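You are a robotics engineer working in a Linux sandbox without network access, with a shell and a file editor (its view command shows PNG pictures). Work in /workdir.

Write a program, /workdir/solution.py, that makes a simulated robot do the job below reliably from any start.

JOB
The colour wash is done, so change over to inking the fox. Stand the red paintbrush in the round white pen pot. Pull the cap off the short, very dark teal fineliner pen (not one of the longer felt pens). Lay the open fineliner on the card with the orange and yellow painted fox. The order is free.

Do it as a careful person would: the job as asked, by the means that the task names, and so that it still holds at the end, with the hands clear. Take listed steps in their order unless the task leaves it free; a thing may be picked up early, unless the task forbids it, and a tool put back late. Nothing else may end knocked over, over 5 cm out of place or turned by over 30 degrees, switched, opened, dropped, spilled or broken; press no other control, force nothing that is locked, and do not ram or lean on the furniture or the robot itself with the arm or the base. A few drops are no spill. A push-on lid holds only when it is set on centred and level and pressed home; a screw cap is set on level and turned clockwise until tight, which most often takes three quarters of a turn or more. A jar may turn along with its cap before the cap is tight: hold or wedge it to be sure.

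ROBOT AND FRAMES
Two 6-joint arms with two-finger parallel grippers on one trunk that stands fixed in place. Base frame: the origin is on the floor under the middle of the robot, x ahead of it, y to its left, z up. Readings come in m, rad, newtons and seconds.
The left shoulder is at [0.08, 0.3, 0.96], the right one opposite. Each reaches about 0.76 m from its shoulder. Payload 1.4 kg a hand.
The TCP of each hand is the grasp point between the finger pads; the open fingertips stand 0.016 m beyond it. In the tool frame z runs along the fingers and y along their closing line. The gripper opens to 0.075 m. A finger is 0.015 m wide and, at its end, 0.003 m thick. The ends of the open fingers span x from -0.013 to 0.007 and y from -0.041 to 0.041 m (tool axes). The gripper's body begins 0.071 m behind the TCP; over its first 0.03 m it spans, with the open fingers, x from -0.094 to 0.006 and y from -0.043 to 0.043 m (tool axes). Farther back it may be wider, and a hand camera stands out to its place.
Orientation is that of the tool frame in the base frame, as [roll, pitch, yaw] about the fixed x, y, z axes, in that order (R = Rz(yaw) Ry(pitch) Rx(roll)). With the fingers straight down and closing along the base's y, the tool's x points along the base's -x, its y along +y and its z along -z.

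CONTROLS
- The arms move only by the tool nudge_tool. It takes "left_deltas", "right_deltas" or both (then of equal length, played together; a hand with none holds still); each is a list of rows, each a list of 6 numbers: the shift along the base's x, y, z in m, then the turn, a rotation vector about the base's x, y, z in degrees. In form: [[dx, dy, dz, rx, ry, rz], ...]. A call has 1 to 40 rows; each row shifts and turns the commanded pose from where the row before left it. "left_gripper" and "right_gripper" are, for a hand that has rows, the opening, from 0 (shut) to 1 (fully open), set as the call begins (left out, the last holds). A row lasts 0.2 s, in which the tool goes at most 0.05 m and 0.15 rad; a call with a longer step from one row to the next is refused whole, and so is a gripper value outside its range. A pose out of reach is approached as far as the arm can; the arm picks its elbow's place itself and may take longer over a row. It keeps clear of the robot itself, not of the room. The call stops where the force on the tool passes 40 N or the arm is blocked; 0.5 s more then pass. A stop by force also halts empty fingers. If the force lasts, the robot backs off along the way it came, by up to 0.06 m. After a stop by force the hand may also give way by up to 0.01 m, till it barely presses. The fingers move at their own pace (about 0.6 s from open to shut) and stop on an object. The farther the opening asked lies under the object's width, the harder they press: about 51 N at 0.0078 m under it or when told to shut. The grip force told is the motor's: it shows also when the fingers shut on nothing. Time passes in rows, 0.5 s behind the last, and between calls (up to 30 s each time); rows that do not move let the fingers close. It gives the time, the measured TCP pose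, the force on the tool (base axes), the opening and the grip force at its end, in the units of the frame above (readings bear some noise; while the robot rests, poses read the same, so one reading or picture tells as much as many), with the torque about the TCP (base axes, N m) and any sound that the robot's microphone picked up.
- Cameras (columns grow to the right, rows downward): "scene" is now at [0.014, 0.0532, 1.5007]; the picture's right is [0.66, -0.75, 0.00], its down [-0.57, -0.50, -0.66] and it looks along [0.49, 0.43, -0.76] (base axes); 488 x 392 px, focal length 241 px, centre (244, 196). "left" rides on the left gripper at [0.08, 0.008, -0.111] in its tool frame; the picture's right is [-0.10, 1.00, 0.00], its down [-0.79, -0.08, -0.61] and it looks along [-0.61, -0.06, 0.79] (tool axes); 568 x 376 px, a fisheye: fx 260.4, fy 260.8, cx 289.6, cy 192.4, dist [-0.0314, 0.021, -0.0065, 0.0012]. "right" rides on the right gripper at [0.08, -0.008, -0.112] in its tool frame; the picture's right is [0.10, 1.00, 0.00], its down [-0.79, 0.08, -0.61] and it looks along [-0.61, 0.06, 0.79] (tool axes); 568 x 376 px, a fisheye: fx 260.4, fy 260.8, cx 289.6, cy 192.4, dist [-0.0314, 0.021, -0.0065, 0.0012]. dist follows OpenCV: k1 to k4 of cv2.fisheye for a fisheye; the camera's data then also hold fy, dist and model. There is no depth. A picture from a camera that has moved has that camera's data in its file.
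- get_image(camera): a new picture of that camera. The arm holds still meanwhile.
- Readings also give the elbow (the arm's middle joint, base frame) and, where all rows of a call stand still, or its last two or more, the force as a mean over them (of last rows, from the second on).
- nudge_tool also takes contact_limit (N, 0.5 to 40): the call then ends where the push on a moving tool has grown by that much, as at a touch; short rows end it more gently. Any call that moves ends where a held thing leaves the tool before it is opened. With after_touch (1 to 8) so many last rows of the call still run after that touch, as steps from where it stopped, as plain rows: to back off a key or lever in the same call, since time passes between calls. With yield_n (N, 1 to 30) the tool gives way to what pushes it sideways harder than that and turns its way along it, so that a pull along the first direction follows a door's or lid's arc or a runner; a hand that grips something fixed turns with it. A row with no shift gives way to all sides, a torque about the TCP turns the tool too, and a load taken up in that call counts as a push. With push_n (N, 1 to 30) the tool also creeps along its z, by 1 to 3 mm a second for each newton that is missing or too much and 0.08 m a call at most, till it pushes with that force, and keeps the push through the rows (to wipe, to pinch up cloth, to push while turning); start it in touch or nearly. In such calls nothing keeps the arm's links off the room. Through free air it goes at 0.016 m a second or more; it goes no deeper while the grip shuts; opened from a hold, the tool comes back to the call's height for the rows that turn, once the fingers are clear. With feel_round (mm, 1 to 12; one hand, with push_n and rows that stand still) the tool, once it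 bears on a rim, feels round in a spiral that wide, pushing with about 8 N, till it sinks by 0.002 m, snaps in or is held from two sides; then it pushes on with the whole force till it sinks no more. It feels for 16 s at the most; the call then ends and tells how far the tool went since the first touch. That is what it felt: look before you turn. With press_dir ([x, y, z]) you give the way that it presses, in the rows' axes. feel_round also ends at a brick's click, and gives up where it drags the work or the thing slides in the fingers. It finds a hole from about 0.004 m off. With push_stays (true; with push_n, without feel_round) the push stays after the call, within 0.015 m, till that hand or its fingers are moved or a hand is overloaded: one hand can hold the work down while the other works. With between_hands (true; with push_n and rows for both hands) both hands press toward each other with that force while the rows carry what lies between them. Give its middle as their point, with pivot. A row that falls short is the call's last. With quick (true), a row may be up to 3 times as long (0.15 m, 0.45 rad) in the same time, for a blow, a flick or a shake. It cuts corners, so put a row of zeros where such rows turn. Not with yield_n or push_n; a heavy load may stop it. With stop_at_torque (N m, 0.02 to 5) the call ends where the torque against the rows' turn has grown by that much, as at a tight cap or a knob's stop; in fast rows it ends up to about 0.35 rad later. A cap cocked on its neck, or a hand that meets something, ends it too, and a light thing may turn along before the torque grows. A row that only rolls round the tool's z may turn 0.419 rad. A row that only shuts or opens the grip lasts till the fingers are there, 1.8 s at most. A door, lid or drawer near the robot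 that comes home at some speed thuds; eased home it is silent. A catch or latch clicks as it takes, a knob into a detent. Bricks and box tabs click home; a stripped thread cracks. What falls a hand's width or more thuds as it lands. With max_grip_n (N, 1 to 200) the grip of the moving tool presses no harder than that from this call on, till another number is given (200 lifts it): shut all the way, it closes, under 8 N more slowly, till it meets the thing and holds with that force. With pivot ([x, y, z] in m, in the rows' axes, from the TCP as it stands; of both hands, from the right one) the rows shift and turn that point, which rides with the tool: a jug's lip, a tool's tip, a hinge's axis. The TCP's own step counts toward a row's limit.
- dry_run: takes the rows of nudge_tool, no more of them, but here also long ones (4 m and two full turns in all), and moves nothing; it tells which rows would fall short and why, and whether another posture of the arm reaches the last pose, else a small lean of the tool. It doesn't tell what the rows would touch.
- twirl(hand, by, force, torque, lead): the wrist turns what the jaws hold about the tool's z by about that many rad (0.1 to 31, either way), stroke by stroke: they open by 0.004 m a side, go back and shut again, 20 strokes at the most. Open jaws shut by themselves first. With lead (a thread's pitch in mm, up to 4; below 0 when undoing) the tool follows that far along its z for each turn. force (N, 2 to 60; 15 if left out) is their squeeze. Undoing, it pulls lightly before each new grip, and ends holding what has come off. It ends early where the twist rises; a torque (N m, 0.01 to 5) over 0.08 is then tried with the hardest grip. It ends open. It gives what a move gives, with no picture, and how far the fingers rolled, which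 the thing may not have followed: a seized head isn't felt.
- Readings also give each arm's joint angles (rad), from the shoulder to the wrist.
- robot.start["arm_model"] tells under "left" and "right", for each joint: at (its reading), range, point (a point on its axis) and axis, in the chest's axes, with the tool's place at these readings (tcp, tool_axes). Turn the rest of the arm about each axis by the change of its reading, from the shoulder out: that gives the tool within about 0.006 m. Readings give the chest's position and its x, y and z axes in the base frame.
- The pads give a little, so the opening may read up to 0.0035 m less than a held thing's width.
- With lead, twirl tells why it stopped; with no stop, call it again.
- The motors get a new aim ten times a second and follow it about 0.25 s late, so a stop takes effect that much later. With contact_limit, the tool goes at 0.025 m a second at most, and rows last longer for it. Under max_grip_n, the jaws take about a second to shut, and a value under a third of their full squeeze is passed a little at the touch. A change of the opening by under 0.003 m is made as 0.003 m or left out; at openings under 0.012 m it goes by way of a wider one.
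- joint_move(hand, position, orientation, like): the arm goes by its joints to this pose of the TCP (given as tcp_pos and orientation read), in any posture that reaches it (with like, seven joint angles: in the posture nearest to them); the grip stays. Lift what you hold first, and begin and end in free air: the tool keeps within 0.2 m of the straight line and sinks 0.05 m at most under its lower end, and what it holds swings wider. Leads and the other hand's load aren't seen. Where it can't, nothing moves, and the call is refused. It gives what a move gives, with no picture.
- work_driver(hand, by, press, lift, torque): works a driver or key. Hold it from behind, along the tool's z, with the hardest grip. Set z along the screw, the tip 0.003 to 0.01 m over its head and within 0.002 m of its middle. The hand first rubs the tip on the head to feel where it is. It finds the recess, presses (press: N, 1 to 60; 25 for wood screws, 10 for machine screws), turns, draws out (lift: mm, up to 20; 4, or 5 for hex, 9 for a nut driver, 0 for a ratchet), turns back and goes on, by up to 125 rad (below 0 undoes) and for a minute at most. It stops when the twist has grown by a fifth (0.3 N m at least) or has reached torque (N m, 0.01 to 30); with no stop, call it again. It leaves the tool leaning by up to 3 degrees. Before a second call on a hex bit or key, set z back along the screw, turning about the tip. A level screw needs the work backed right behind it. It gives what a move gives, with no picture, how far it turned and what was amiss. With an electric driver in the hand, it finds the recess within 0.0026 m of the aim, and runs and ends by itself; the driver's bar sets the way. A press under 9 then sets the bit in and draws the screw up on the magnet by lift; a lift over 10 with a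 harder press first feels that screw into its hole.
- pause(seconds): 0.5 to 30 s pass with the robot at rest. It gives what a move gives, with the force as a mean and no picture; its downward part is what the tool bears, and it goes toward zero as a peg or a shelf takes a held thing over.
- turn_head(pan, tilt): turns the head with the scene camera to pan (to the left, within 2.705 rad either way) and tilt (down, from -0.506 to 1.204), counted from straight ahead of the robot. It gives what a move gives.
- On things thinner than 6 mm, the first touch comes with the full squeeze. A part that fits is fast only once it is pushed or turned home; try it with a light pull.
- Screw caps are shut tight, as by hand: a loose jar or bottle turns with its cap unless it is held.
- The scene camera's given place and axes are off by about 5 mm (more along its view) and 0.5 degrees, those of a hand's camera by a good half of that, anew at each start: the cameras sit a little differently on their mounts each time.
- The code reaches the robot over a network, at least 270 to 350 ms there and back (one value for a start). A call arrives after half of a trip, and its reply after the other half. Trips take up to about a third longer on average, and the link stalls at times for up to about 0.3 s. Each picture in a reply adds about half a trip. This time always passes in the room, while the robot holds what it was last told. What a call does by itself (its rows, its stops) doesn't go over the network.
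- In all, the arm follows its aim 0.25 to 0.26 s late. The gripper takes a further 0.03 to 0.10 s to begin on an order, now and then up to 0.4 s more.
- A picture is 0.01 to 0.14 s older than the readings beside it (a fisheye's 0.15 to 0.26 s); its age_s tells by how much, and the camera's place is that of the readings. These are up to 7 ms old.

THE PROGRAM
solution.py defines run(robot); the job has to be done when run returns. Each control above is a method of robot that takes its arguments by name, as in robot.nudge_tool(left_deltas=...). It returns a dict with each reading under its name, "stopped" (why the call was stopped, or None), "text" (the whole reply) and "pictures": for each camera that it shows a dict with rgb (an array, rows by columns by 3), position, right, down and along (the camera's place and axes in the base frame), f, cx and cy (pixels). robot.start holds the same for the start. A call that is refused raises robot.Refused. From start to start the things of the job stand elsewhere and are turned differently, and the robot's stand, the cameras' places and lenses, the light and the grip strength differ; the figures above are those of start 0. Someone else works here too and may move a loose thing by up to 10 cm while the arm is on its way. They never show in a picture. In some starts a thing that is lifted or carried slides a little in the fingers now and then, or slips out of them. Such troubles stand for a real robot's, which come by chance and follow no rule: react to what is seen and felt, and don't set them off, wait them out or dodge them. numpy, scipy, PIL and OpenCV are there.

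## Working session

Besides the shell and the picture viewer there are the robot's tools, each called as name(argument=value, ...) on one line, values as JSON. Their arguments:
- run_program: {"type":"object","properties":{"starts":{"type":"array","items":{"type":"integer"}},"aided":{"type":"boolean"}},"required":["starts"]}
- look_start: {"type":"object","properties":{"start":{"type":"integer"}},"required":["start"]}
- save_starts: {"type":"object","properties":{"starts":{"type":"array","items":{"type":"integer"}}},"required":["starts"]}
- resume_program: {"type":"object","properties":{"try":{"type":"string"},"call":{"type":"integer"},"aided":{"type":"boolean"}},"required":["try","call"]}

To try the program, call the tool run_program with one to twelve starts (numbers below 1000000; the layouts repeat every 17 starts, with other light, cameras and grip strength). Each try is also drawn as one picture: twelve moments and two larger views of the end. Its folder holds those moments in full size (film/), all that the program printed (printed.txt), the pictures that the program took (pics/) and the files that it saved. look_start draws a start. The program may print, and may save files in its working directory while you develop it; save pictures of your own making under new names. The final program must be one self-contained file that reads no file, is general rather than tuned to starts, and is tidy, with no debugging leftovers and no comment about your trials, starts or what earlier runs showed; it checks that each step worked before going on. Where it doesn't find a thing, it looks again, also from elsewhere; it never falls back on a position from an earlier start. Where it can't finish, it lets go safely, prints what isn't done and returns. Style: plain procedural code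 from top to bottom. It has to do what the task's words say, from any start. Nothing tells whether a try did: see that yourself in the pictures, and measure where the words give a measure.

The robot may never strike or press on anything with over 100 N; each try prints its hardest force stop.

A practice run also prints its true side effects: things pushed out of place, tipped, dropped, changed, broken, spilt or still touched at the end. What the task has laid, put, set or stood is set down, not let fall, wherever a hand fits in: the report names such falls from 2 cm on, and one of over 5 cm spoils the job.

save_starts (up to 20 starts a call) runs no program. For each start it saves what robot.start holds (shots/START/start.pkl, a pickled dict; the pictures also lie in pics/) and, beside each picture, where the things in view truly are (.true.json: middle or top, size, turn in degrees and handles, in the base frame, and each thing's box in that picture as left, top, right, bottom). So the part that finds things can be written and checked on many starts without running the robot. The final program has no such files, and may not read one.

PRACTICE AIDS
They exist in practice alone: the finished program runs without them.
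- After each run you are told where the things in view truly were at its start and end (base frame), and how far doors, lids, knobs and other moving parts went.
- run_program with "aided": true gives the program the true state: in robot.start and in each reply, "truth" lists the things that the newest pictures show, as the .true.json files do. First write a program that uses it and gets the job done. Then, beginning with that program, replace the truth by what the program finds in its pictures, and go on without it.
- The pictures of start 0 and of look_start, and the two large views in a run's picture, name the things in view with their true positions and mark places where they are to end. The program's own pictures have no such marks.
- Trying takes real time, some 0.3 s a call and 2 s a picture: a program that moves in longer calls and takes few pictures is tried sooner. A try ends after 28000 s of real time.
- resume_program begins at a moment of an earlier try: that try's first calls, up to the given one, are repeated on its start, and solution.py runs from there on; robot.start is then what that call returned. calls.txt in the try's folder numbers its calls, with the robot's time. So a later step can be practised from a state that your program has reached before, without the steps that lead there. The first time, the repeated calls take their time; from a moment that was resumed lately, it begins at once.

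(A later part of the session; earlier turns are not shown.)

View /workdir/tmp/m0.png

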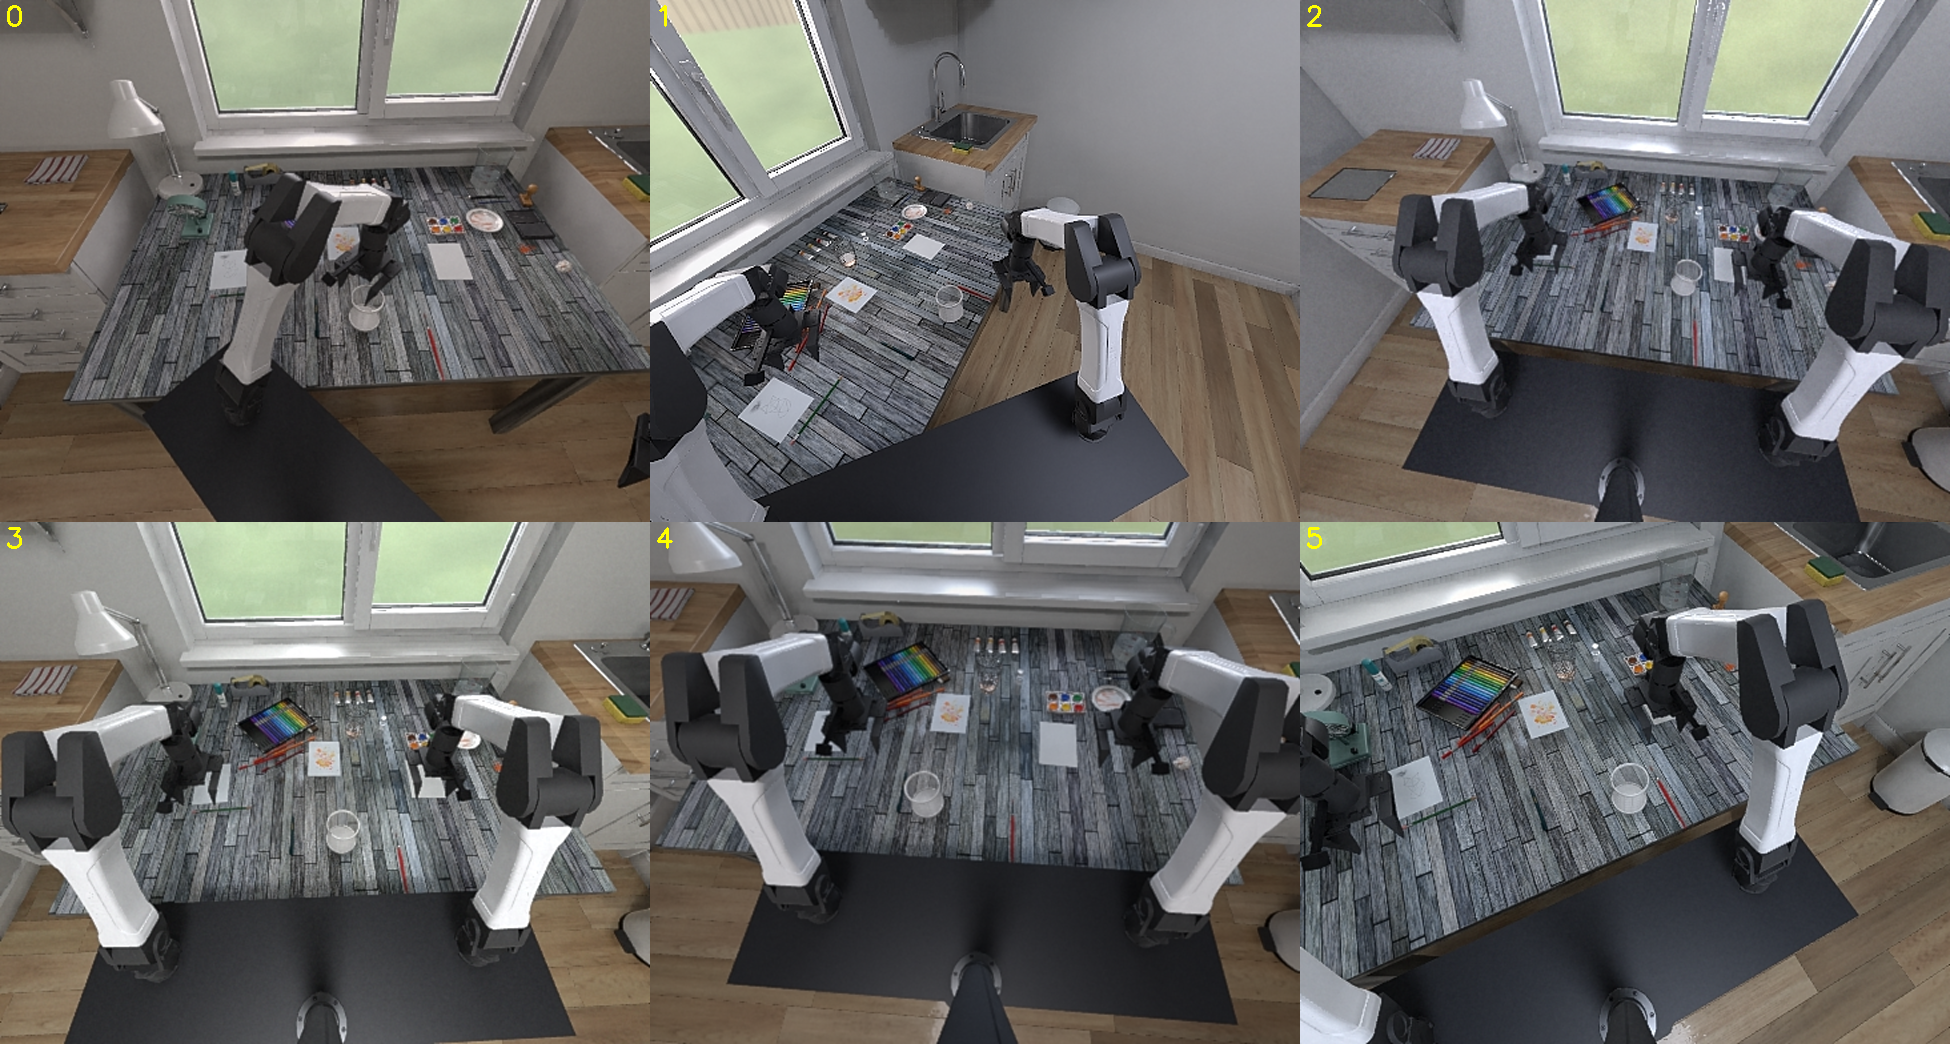

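View /workdir/tmp/m1.png

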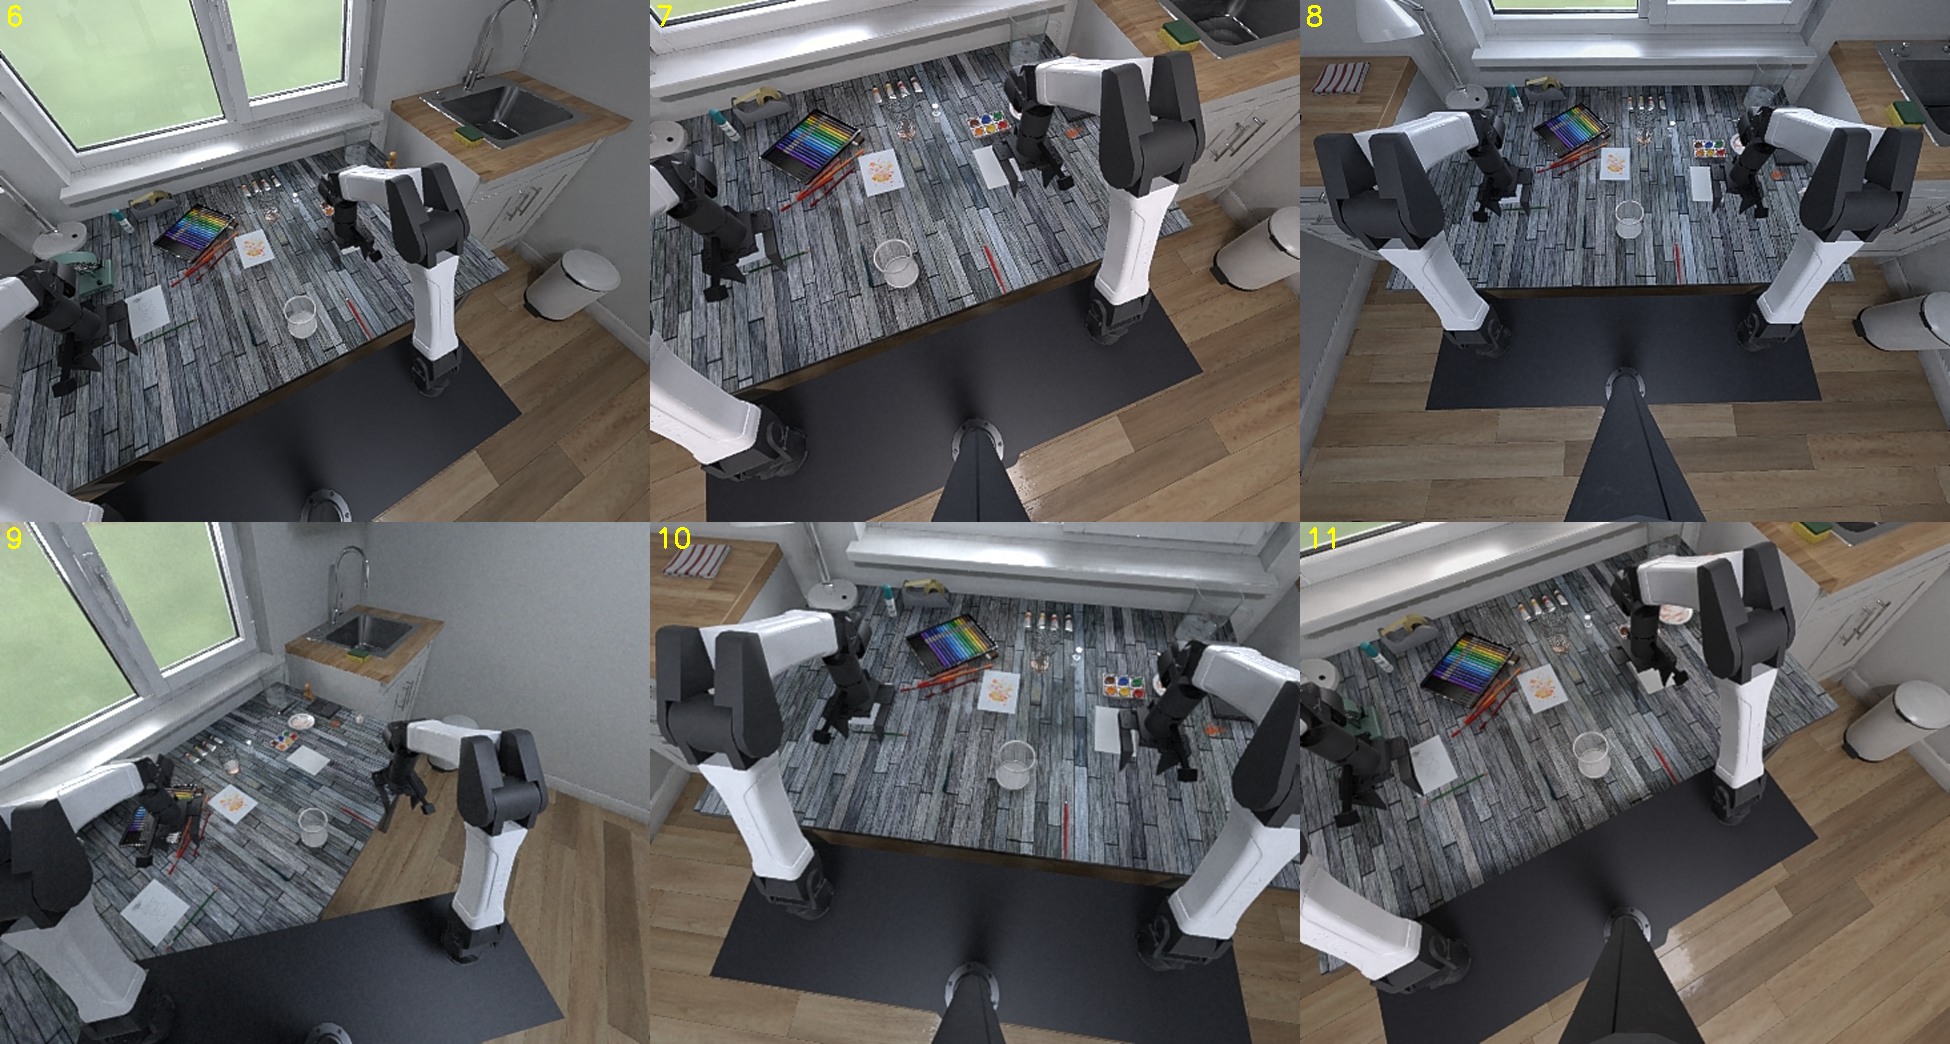

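View /workdir/tmp/m2.png

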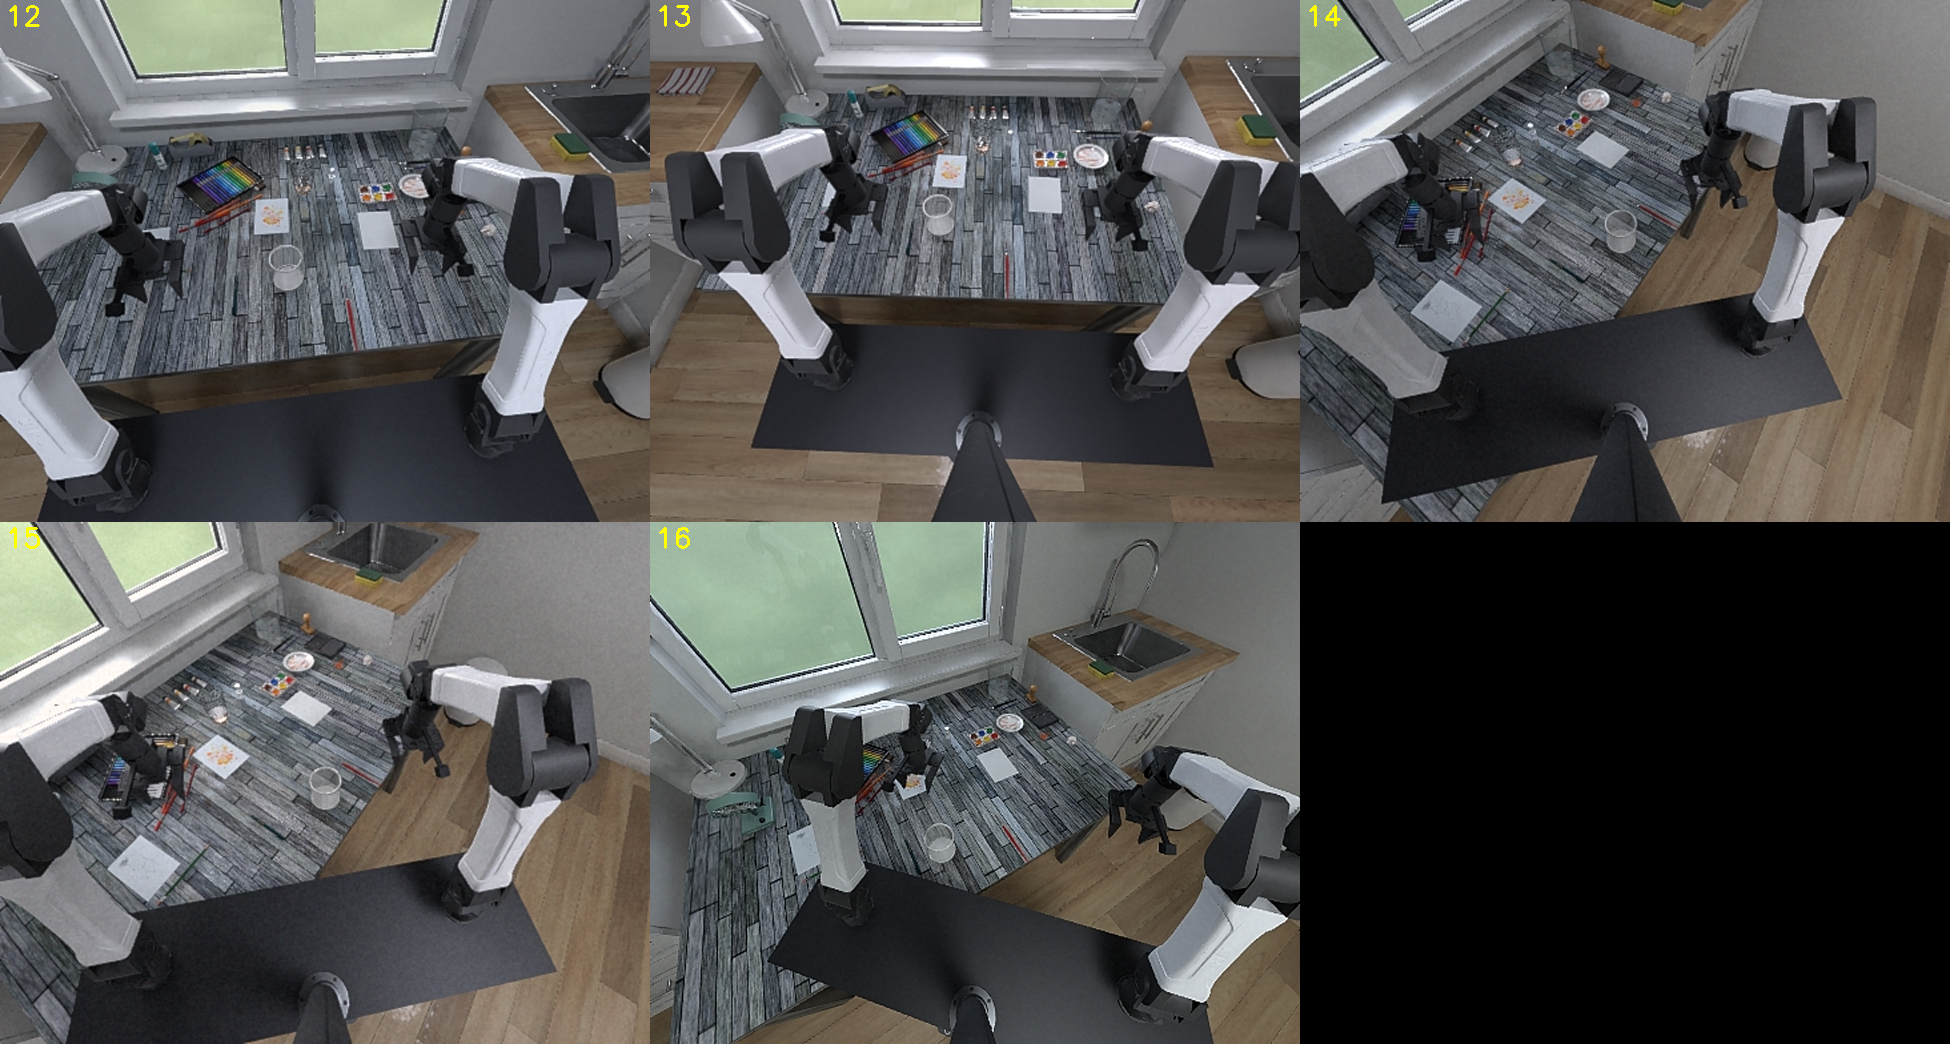

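```bash
cd /workdir; cat > tmp/lay.py <<'E'
import json,pickle
for i in range(17):
    T={}
    for c in ['scene','left','right']:
        for t in json.load(open(f'shots/{i}/pics/000_{c}.true.json'))['things']: T[t['name']]=t
    s=pickle.load(open(f'shots/{i}/start.pkl','rb'))
    print('==',i,s['head pan, tilt'],s['left_tcp_pos'],s['right_tcp_pos'],s['chest position'],s['pictures']['scene']['f'],s['pictures']['left']['f'], s['pictures']['scene']['rgb'].shape)
    for n in ['red paintbrush','pen pot','fineliner','fineliner cap','painted fox card','blank card']:
        if n in T: t=T.pop(n); print('   ',n,t['centre'],t['size'],t['yaw'],t['foot_top_z'])
        else: print('   ',n,'--')
    print('    others:',[(n,t['centre'][:2]) for n,t in T.items() if 'cap' not in n])
E
python3 tmp/lay.py
```

```text
== 0 [0.726, 0.857] [0.3983, 0.2998, 0.8855] [0.3985, -0.3018, 0.8843] [-0.0001, 0.0, 0.9599] 241.4 260.4 (392, 488, 3)
    red paintbrush [0.479, 0.097, 0.764] [0.009, 0.009, 0.184] -45.0 [0.758, 0.77]
    pen pot [0.425, 0.274, 0.809] [0.08, 0.08, 0.098] -20.0 [0.76, 0.858]
    fineliner [0.342, 0.37, 0.765] [0.01, 0.01, 0.112] -45.0 [0.76, 0.77]
    fineliner cap [0.306, 0.336, 0.765] [0.012, 0.01, 0.023] -45.0 [0.76, 0.77]
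    painted fox card [0.608, 0.495, 0.76] [0.105, 0.148, 0.0] -47.0 [0.76, 0.76]
    blank card [0.767, 0.202, 0.76] [0.105, 0.148, 0.0] -48.0 [0.76, 0.76]
    others: [('clear ruler', [0.429, 0.578]), ('dark red felt pen', [0.509, 0.585]), ('pencil', [0.255, 0.58]), ('scarlet felt pen', [0.46, 0.634]), ('orange felt pen', [0.571, 0.605]), ('salmon felt pen', [0.517, 0.637])]
== 1 [-0.332, 0.82] [0.3996, 0.2979, 0.8858] [0.398, -0.3024, 0.8845] [-0.0, -0.0, 0.9598] 190.7 260.4 (392, 488, 3)
    red paintbrush [0.55, -0.185, 0.764] [0.009, 0.009, 0.184] -45.0 [0.758, 0.77]
    pen pot [0.486, -0.103, 0.809] [0.08, 0.08, 0.098] 130.0 [0.76, 0.858]
    fineliner [0.413, 0.088, 0.765] [0.01, 0.01, 0.112] -45.0 [0.76, 0.77]
    fineliner cap [0.377, 0.054, 0.765] [0.012, 0.01, 0.023] -45.0 [0.76, 0.77]
    painted fox card [0.679, 0.212, 0.76] [0.105, 0.148, 0.0] -47.0 [0.76, 0.76]
    blank card --
    others: [('pencil', [0.325, 0.297]), ('clear ruler', [0.5, 0.295]), ('pencil sketch card', [0.362, 0.402]), ('scarlet felt pen', [0.531, 0.351]), ('dark red felt pen', [0.579, 0.302]), ('salmon felt pen', [0.588, 0.355]), ('orange felt pen', [0.642, 0.323]), ('plum felt pen', [0.617, 0.452])]
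== 2 [0.129, 0.937] [0.397, 0.2971, 0.8851] [0.3971, -0.2979, 0.8842] [-0.0002, -0.0001, 0.9599] 185.2 260.4 (392, 488, 3)
    red paintbrush [0.308, -0.17, 0.764] [0.009, 0.009, 0.184] -90.0 [0.758, 0.77]
    pen pot [0.473, -0.134, 0.809] [0.08, 0.08, 0.098] 105.0 [0.76, 0.858]
    fineliner [0.404, 0.12, 0.765] [0.01, 0.01, 0.112] -90.0 [0.76, 0.77]
    fineliner cap [0.355, 0.121, 0.765] [0.012, 0.01, 0.023] -90.0 [0.76, 0.77]
    painted fox card [0.68, 0.02, 0.76] [0.105, 0.148, 0.0] -92.0 [0.76, 0.76]
    blank card [0.585, -0.3, 0.76] [0.105, 0.148, 0.0] -93.0 [0.76, 0.76]
    others: [('pencil', [0.49, 0.33]), ('pencil sketch card', [0.59, 0.378]), ('clear ruler', [0.612, 0.205]), ('scarlet felt pen', [0.673, 0.223]), ('orange paint pan', [0.715, -0.292]), ('dark red felt pen', [0.673, 0.154]), ('yellow paint pan', [0.715, -0.33])]
== 3 [-0.035, 0.962] [0.3976, 0.2982, 0.8854] [0.398, -0.3002, 0.8847] [0.0, -0.0, 0.9601] 211.4 260.4 (392, 488, 3)
    red paintbrush [0.258, -0.22, 0.764] [0.009, 0.009, 0.184] -90.0 [0.758, 0.77]
    pen pot [0.333, -0.066, 0.809] [0.08, 0.08, 0.098] -160.0 [0.76, 0.858]
    fineliner [0.354, 0.07, 0.765] [0.01, 0.01, 0.112] -90.0 [0.76, 0.77]
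    fineliner cap [0.305, 0.071, 0.765] [0.012, 0.01, 0.023] -90.0 [0.76, 0.77]
    painted fox card [0.63, -0.03, 0.76] [0.105, 0.148, 0.0] -92.0 [0.76, 0.76]
    blank card [0.535, -0.35, 0.76] [0.105, 0.148, 0.0] -93.0 [0.76, 0.76]
    others: [('pencil', [0.44, 0.28]), ('pencil sketch card', [0.54, 0.328]), ('clear ruler', [0.562, 0.155]), ('scarlet felt pen', [0.623, 0.173]), ('orange paint pan', [0.665, -0.342]), ('yellow paint pan', [0.665, -0.38]), ('red paint pan', [0.665, -0.418])]
== 4 [0.061, 1.086] [0.3982, 0.3028, 0.8862] [0.3982, -0.2996, 0.8847] [0.0, 0.0, 0.9599] 226.8 260.4 (392, 488, 3)
    red paintbrush [0.258, -0.07, 0.764] [0.009, 0.009, 0.184] -90.0 [0.758, 0.77]
    pen pot [0.324, 0.149, 0.809] [0.08, 0.08, 0.098] 158.0 [0.76, 0.858]
    fineliner [0.354, 0.22, 0.765] [0.01, 0.01, 0.112] -90.0 [0.76, 0.77]
    fineliner cap [0.305, 0.221, 0.765] [0.012, 0.01, 0.023] -90.0 [0.76, 0.77]
    painted fox card [0.63, 0.12, 0.76] [0.105, 0.148, 0.0] -92.0 [0.76, 0.76]
    blank card [0.535, -0.2, 0.76] [0.105, 0.148, 0.0] -93.0 [0.76, 0.76]
    others: [('pencil', [0.44, 0.43]), ('clear ruler', [0.562, 0.305]), ('pencil sketch card', [0.54, 0.478]), ('scarlet felt pen', [0.623, 0.323]), ('dark red felt pen', [0.623, 0.254]), ('paper ball', [0.48, -0.53]), ('red paint pan', [0.665, -0.268])]
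== 5 [-0.424, 1.054] [0.3987, 0.3017, 0.889] [0.3977, -0.2993, 0.8871] [0.0001, 0.0001, 0.9601] 252.8 260.4 (392, 488, 3)
    red paintbrush [0.308, -0.27, 0.764] [0.009, 0.009, 0.184] -90.0 [0.758, 0.77]
    pen pot [0.338, -0.185, 0.809] [0.08, 0.08, 0.098] 29.0 [0.76, 0.858]
    fineliner [0.404, 0.02, 0.765] [0.01, 0.01, 0.112] -90.0 [0.76, 0.77]
    fineliner cap [0.355, 0.021, 0.765] [0.012, 0.01, 0.023] -90.0 [0.76, 0.77]
    painted fox card [0.68, -0.08, 0.76] [0.105, 0.148, 0.0] -92.0 [0.76, 0.76]
    blank card [0.585, -0.4, 0.76] [0.105, 0.148, 0.0] -93.0 [0.76, 0.76]
    others: [('pencil', [0.49, 0.23]), ('pencil sketch card', [0.59, 0.278]), ('clear ruler', [0.612, 0.105]), ('orange paint pan', [0.715, -0.392]), ('scarlet felt pen', [0.673, 0.123]), ('fan switch', [0.734, 0.387]), ('fan rotor', [0.748, 0.405])]
== 6 [-0.457, 0.93] [0.3975, 0.3001, 0.8861] [0.3976, -0.3026, 0.8845] [0.0001, 0.0, 0.9597] 207.8 260.4 (392, 488, 3)
    red paintbrush [0.308, -0.27, 0.764] [0.009, 0.009, 0.184] -90.0 [0.758, 0.77]
    pen pot [0.342, -0.118, 0.809] [0.08, 0.08, 0.098] -5.0 [0.76, 0.858]
    fineliner [0.404, 0.02, 0.765] [0.01, 0.01, 0.112] -90.0 [0.76, 0.77]
    fineliner cap [0.355, 0.021, 0.765] [0.012, 0.01, 0.023] -90.0 [0.76, 0.77]
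    painted fox card [0.68, -0.08, 0.76] [0.105, 0.148, 0.0] -92.0 [0.76, 0.76]
    blank card [0.585, -0.4, 0.76] [0.105, 0.148, 0.0] -93.0 [0.76, 0.76]
    others: [('pencil', [0.49, 0.23]), ('pencil sketch card', [0.59, 0.278]), ('clear ruler', [0.612, 0.105]), ('orange paint pan', [0.715, -0.392]), ('scarlet felt pen', [0.673, 0.123]), ('fan switch', [0.734, 0.387]), ('yellow paint pan', [0.715, -0.43])]
== 7 [-0.354, 1.138] [0.3969, 0.3011, 0.8847] [0.3971, -0.2974, 0.8844] [0.0, -0.0001, 0.9599] 241.2 260.4 (392, 488, 3)
    red paintbrush [0.308, -0.17, 0.764] [0.009, 0.009, 0.184] -90.0 [0.758, 0.77]
    pen pot [0.355, 0.045, 0.809] [0.08, 0.08, 0.098] 100.0 [0.76, 0.858]
    fineliner [0.404, 0.12, 0.765] [0.01, 0.01, 0.112] -90.0 [0.76, 0.77]
    fineliner cap [0.355, 0.121, 0.765] [0.012, 0.01, 0.023] -90.0 [0.76, 0.77]
    painted fox card [0.68, 0.02, 0.76] [0.105, 0.148, 0.0] -92.0 [0.76, 0.76]
    blank card [0.585, -0.3, 0.76] [0.105, 0.148, 0.0] -93.0 [0.76, 0.76]
    others: [('pencil', [0.49, 0.33]), ('pencil sketch card', [0.59, 0.378]), ('clear ruler', [0.612, 0.205]), ('scarlet felt pen', [0.673, 0.223]), ('orange paint pan', [0.715, -0.292]), ('yellow paint pan', [0.715, -0.33]), ('dark red felt pen', [0.673, 0.154])]
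== 8 [-0.016, 1.199] [0.3972, 0.3007, 0.8848] [0.3975, -0.2986, 0.8844] [-0.0001, -0.0001, 0.96] 187.9 260.4 (392, 488, 3)
    red paintbrush [0.308, -0.17, 0.764] [0.009, 0.009, 0.184] -90.0 [0.758, 0.77]
    pen pot [0.41, -0.022, 0.809] [0.08, 0.08, 0.098] 8.0 [0.76, 0.858]
    fineliner [0.404, 0.12, 0.765] [0.01, 0.01, 0.112] -90.0 [0.76, 0.77]
    fineliner cap [0.355, 0.121, 0.765] [0.012, 0.01, 0.023] -90.0 [0.76, 0.77]
    painted fox card [0.68, 0.02, 0.76] [0.105, 0.148, 0.0] -92.0 [0.76, 0.76]
    blank card [0.585, -0.3, 0.76] [0.105, 0.148, 0.0] -93.0 [0.76, 0.76]
    others: [('pencil', [0.49, 0.33]), ('pencil sketch card', [0.59, 0.378]), ('clear ruler', [0.612, 0.205]), ('scarlet felt pen', [0.673, 0.223]), ('orange paint pan', [0.715, -0.292]), ('yellow paint pan', [0.715, -0.33]), ('dark red felt pen', [0.673, 0.154])]
== 9 [-0.195, 0.878] [0.3961, 0.2995, 0.8848] [0.3976, -0.2993, 0.8846] [-0.0001, 0.0001, 0.9599] 191.1 260.4 (392, 488, 3)
    red paintbrush [0.479, -0.185, 0.764] [0.009, 0.009, 0.184] -45.0 [0.758, 0.77]
    pen pot [0.424, -0.049, 0.809] [0.08, 0.08, 0.098] 17.0 [0.76, 0.858]
    fineliner [0.342, 0.088, 0.765] [0.01, 0.01, 0.112] -45.0 [0.76, 0.77]
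    fineliner cap --
    painted fox card [0.608, 0.212, 0.76] [0.105, 0.148, 0.0] -47.0 [0.76, 0.76]
    blank card --
    others: [('clear ruler', [0.429, 0.295]), ('scarlet felt pen', [0.46, 0.351]), ('dark red felt pen', [0.509, 0.302]), ('salmon felt pen', [0.517, 0.355]), ('pencil', [0.255, 0.297]), ('pencil sketch card', [0.291, 0.402]), ('orange felt pen', [0.571, 0.323]), ('plum felt pen', [0.547, 0.452]), ('violet felt pen', [0.557, 0.451])]
== 10 [0.131, 1.105] [0.3977, 0.3016, 0.8857] [0.3977, -0.2967, 0.8845] [0.0001, 0.0, 0.9599] 248.4 260.4 (392, 488, 3)
    red paintbrush [0.308, -0.17, 0.764] [0.009, 0.009, 0.184] -90.0 [0.758, 0.77]
    pen pot [0.41, -0.039, 0.809] [0.08, 0.08, 0.098] -16.0 [0.76, 0.858]
    fineliner [0.404, 0.12, 0.765] [0.01, 0.01, 0.112] -90.0 [0.76, 0.77]
    fineliner cap [0.355, 0.121, 0.765] [0.012, 0.01, 0.023] -90.0 [0.76, 0.77]
    painted fox card [0.68, 0.02, 0.76] [0.105, 0.148, 0.0] -92.0 [0.76, 0.76]
    blank card [0.585, -0.3, 0.76] [0.105, 0.148, 0.0] -93.0 [0.76, 0.76]
    others: [('pencil', [0.49, 0.33]), ('pencil sketch card', [0.59, 0.378]), ('clear ruler', [0.612, 0.205]), ('scarlet felt pen', [0.673, 0.223]), ('orange paint pan', [0.715, -0.292]), ('yellow paint pan', [0.715, -0.33]), ('dark red felt pen', [0.673, 0.154])]
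== 11 [-0.483, 1.201] [0.3989, 0.3004, 0.8856] [0.397, -0.3003, 0.8847] [0.0, 0.0, 0.9599] 228.1 260.4 (392, 488, 3)
    red paintbrush [0.258, -0.27, 0.764] [0.009, 0.009, 0.184] -90.0 [0.758, 0.77]
    pen pot [0.336, -0.108, 0.809] [0.08, 0.08, 0.098] -128.0 [0.76, 0.858]
    fineliner [0.354, 0.02, 0.765] [0.01, 0.01, 0.112] -90.0 [0.76, 0.77]
    fineliner cap [0.305, 0.021, 0.765] [0.012, 0.01, 0.023] -90.0 [0.76, 0.77]
    painted fox card [0.63, -0.08, 0.76] [0.105, 0.148, 0.0] -92.0 [0.76, 0.76]
    blank card [0.535, -0.4, 0.76] [0.105, 0.148, 0.0] -93.0 [0.76, 0.76]
    others: [('pencil', [0.44, 0.23]), ('pencil sketch card', [0.54, 0.278]), ('clear ruler', [0.562, 0.105]), ('orange paint pan', [0.665, -0.392]), ('fan switch', [0.684, 0.387]), ('fan rotor', [0.698, 0.405]), ('scarlet felt pen', [0.623, 0.123])]
== 12 [-0.124, 0.962] [0.3961, 0.2995, 0.8854] [0.3974, -0.3024, 0.8843] [0.0, 0.0, 0.96] 234.5 260.4 (392, 488, 3)
    red paintbrush [0.358, -0.12, 0.764] [0.009, 0.009, 0.184] -90.0 [0.758, 0.77]
    pen pot [0.488, 0.029, 0.809] [0.08, 0.08, 0.098] 113.0 [0.76, 0.858]
    fineliner [0.454, 0.17, 0.765] [0.01, 0.01, 0.112] -90.0 [0.76, 0.77]
    fineliner cap [0.405, 0.171, 0.765] [0.012, 0.01, 0.023] -90.0 [0.76, 0.77]
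    painted fox card [0.73, 0.07, 0.76] [0.105, 0.148, 0.0] -92.0 [0.76, 0.76]
    blank card [0.635, -0.25, 0.76] [0.105, 0.148, 0.0] -93.0 [0.76, 0.76]
    others: [('pencil', [0.54, 0.38]), ('clear ruler', [0.662, 0.255]), ('pencil sketch card', [0.64, 0.428]), ('paper ball', [0.58, -0.58]), ('scarlet felt pen', [0.723, 0.273]), ('dark red felt pen', [0.723, 0.204]), ('red paint pan', [0.765, -0.318]), ('yellow paint pan', [0.765, -0.28])]
== 13 [0.03, 1.105] [0.3941, 0.3027, 0.8914] [0.3952, -0.301, 0.8847] [0.0001, -0.0001, 0.9601] 211.4 260.4 (392, 488, 3)
    red paintbrush [0.358, -0.07, 0.764] [0.009, 0.009, 0.184] -90.0 [0.758, 0.77]
    pen pot [0.502, 0.132, 0.809] [0.08, 0.08, 0.098] 42.0 [0.76, 0.858]
    fineliner [0.454, 0.22, 0.765] [0.01, 0.01, 0.112] -90.0 [0.76, 0.77]
    fineliner cap [0.405, 0.221, 0.765] [0.012, 0.01, 0.023] -90.0 [0.76, 0.77]
    painted fox card [0.73, 0.12, 0.76] [0.105, 0.148, 0.0] -92.0 [0.76, 0.76]
    blank card [0.635, -0.2, 0.76] [0.105, 0.148, 0.0] -93.0 [0.76, 0.76]
    others: [('pencil', [0.54, 0.43]), ('clear ruler', [0.662, 0.305]), ('paper ball', [0.58, -0.53]), ('pencil sketch card', [0.64, 0.478]), ('scarlet felt pen', [0.723, 0.323]), ('dark red felt pen', [0.723, 0.254]), ('red paint pan', [0.765, -0.268]), ('yellow paint pan', [0.765, -0.23])]
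== 14 [-0.19, 1.141] [0.3971, 0.3004, 0.8852] [0.3978, -0.3008, 0.8845] [-0.0001, -0.0001, 0.96] 214.4 260.4 (392, 488, 3)
    red paintbrush [0.479, -0.185, 0.764] [0.009, 0.009, 0.184] -45.0 [0.758, 0.77]
    pen pot [0.404, -0.077, 0.809] [0.08, 0.08, 0.098] -35.0 [0.76, 0.858]
    fineliner [0.342, 0.088, 0.765] [0.01, 0.01, 0.112] -45.0 [0.76, 0.77]
    fineliner cap --
    painted fox card [0.608, 0.212, 0.76] [0.105, 0.148, 0.0] -47.0 [0.76, 0.76]
    blank card --
    others: [('clear ruler', [0.429, 0.295]), ('scarlet felt pen', [0.46, 0.351]), ('dark red felt pen', [0.509, 0.302]), ('salmon felt pen', [0.517, 0.355]), ('pencil', [0.255, 0.297]), ('pencil sketch card', [0.291, 0.402]), ('orange felt pen', [0.571, 0.323]), ('plum felt pen', [0.547, 0.452]), ('violet felt pen', [0.557, 0.451])]
== 15 [-0.178, 1.037] [0.3968, 0.2991, 0.8955] [0.4, -0.3032, 0.89] [-0.0002, 0.0, 0.9601] 215.8 260.4 (392, 488, 3)
    red paintbrush [0.479, -0.185, 0.764] [0.009, 0.009, 0.184] -45.0 [0.758, 0.77]
    pen pot [0.404, -0.084, 0.809] [0.08, 0.08, 0.098] 42.0 [0.76, 0.858]
    fineliner [0.342, 0.088, 0.765] [0.01, 0.01, 0.112] -45.0 [0.76, 0.77]
    fineliner cap --
    painted fox card [0.608, 0.212, 0.76] [0.105, 0.148, 0.0] -47.0 [0.76, 0.76]
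    blank card --
    others: [('clear ruler', [0.429, 0.295]), ('scarlet felt pen', [0.46, 0.351]), ('dark red felt pen', [0.509, 0.302]), ('salmon felt pen', [0.517, 0.355]), ('pencil', [0.255, 0.297]), ('pencil sketch card', [0.291, 0.402]), ('orange felt pen', [0.571, 0.323]), ('plum felt pen', [0.547, 0.452]), ('violet felt pen', [0.557, 0.451])]
== 16 [0.258, 0.939] [0.397, 0.2995, 0.8848] [0.3988, -0.3003, 0.8842] [0.0002, -0.0001, 0.9601] 188.3 260.4 (392, 488, 3)
    red paintbrush [0.373, -0.009, 0.764] [0.009, 0.009, 0.184] -45.0 [0.758, 0.77]
    pen pot [0.277, 0.185, 0.809] [0.08, 0.08, 0.098] 165.0 [0.76, 0.858]
    fineliner [0.236, 0.264, 0.765] [0.01, 0.01, 0.112] -45.0 [0.76, 0.77]
    fineliner cap [0.2, 0.23, 0.765] [0.012, 0.01, 0.023] -45.0 [0.76, 0.77]
    painted fox card [0.502, 0.389, 0.76] [0.105, 0.148, 0.0] -47.0 [0.76, 0.76]
    blank card --
    others: [('dark red felt pen', [0.403, 0.479]), ('clear ruler', [0.323, 0.472]), ('orange felt pen', [0.465, 0.499]), ('scarlet felt pen', [0.354, 0.527]), ('salmon felt pen', [0.411, 0.531]), ('water glass', [0.657, 0.39]), ('eraser', [0.569, 0.507])]
```

```bash
cd /workdir; python3 -c "
import cv2, numpy as np
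ims=[cv2.resize(cv2.imread(f'shots/{i}/pics/000_{c}.png'),None,fx=1.7,fy=1.7,interpolation=cv2.INTER_CUBIC) for i,c in [(0,'left'),(13,'left'),(5,'right'),(12,'left')]]
cv2.imwrite('tmp/a.png',np.vstack([np.hstack(ims[:2]),np.hstack(ims[2:])]))
im=cv2.imread('shots/10/pics/000_scene.png')[80:280,130:400]
cv2.imwrite('tmp/b.png',cv2.resize(im,None,fx=5,fy=5,interpolation=cv2.INTER_CUBIC))
"
```

```text
(no output)
```

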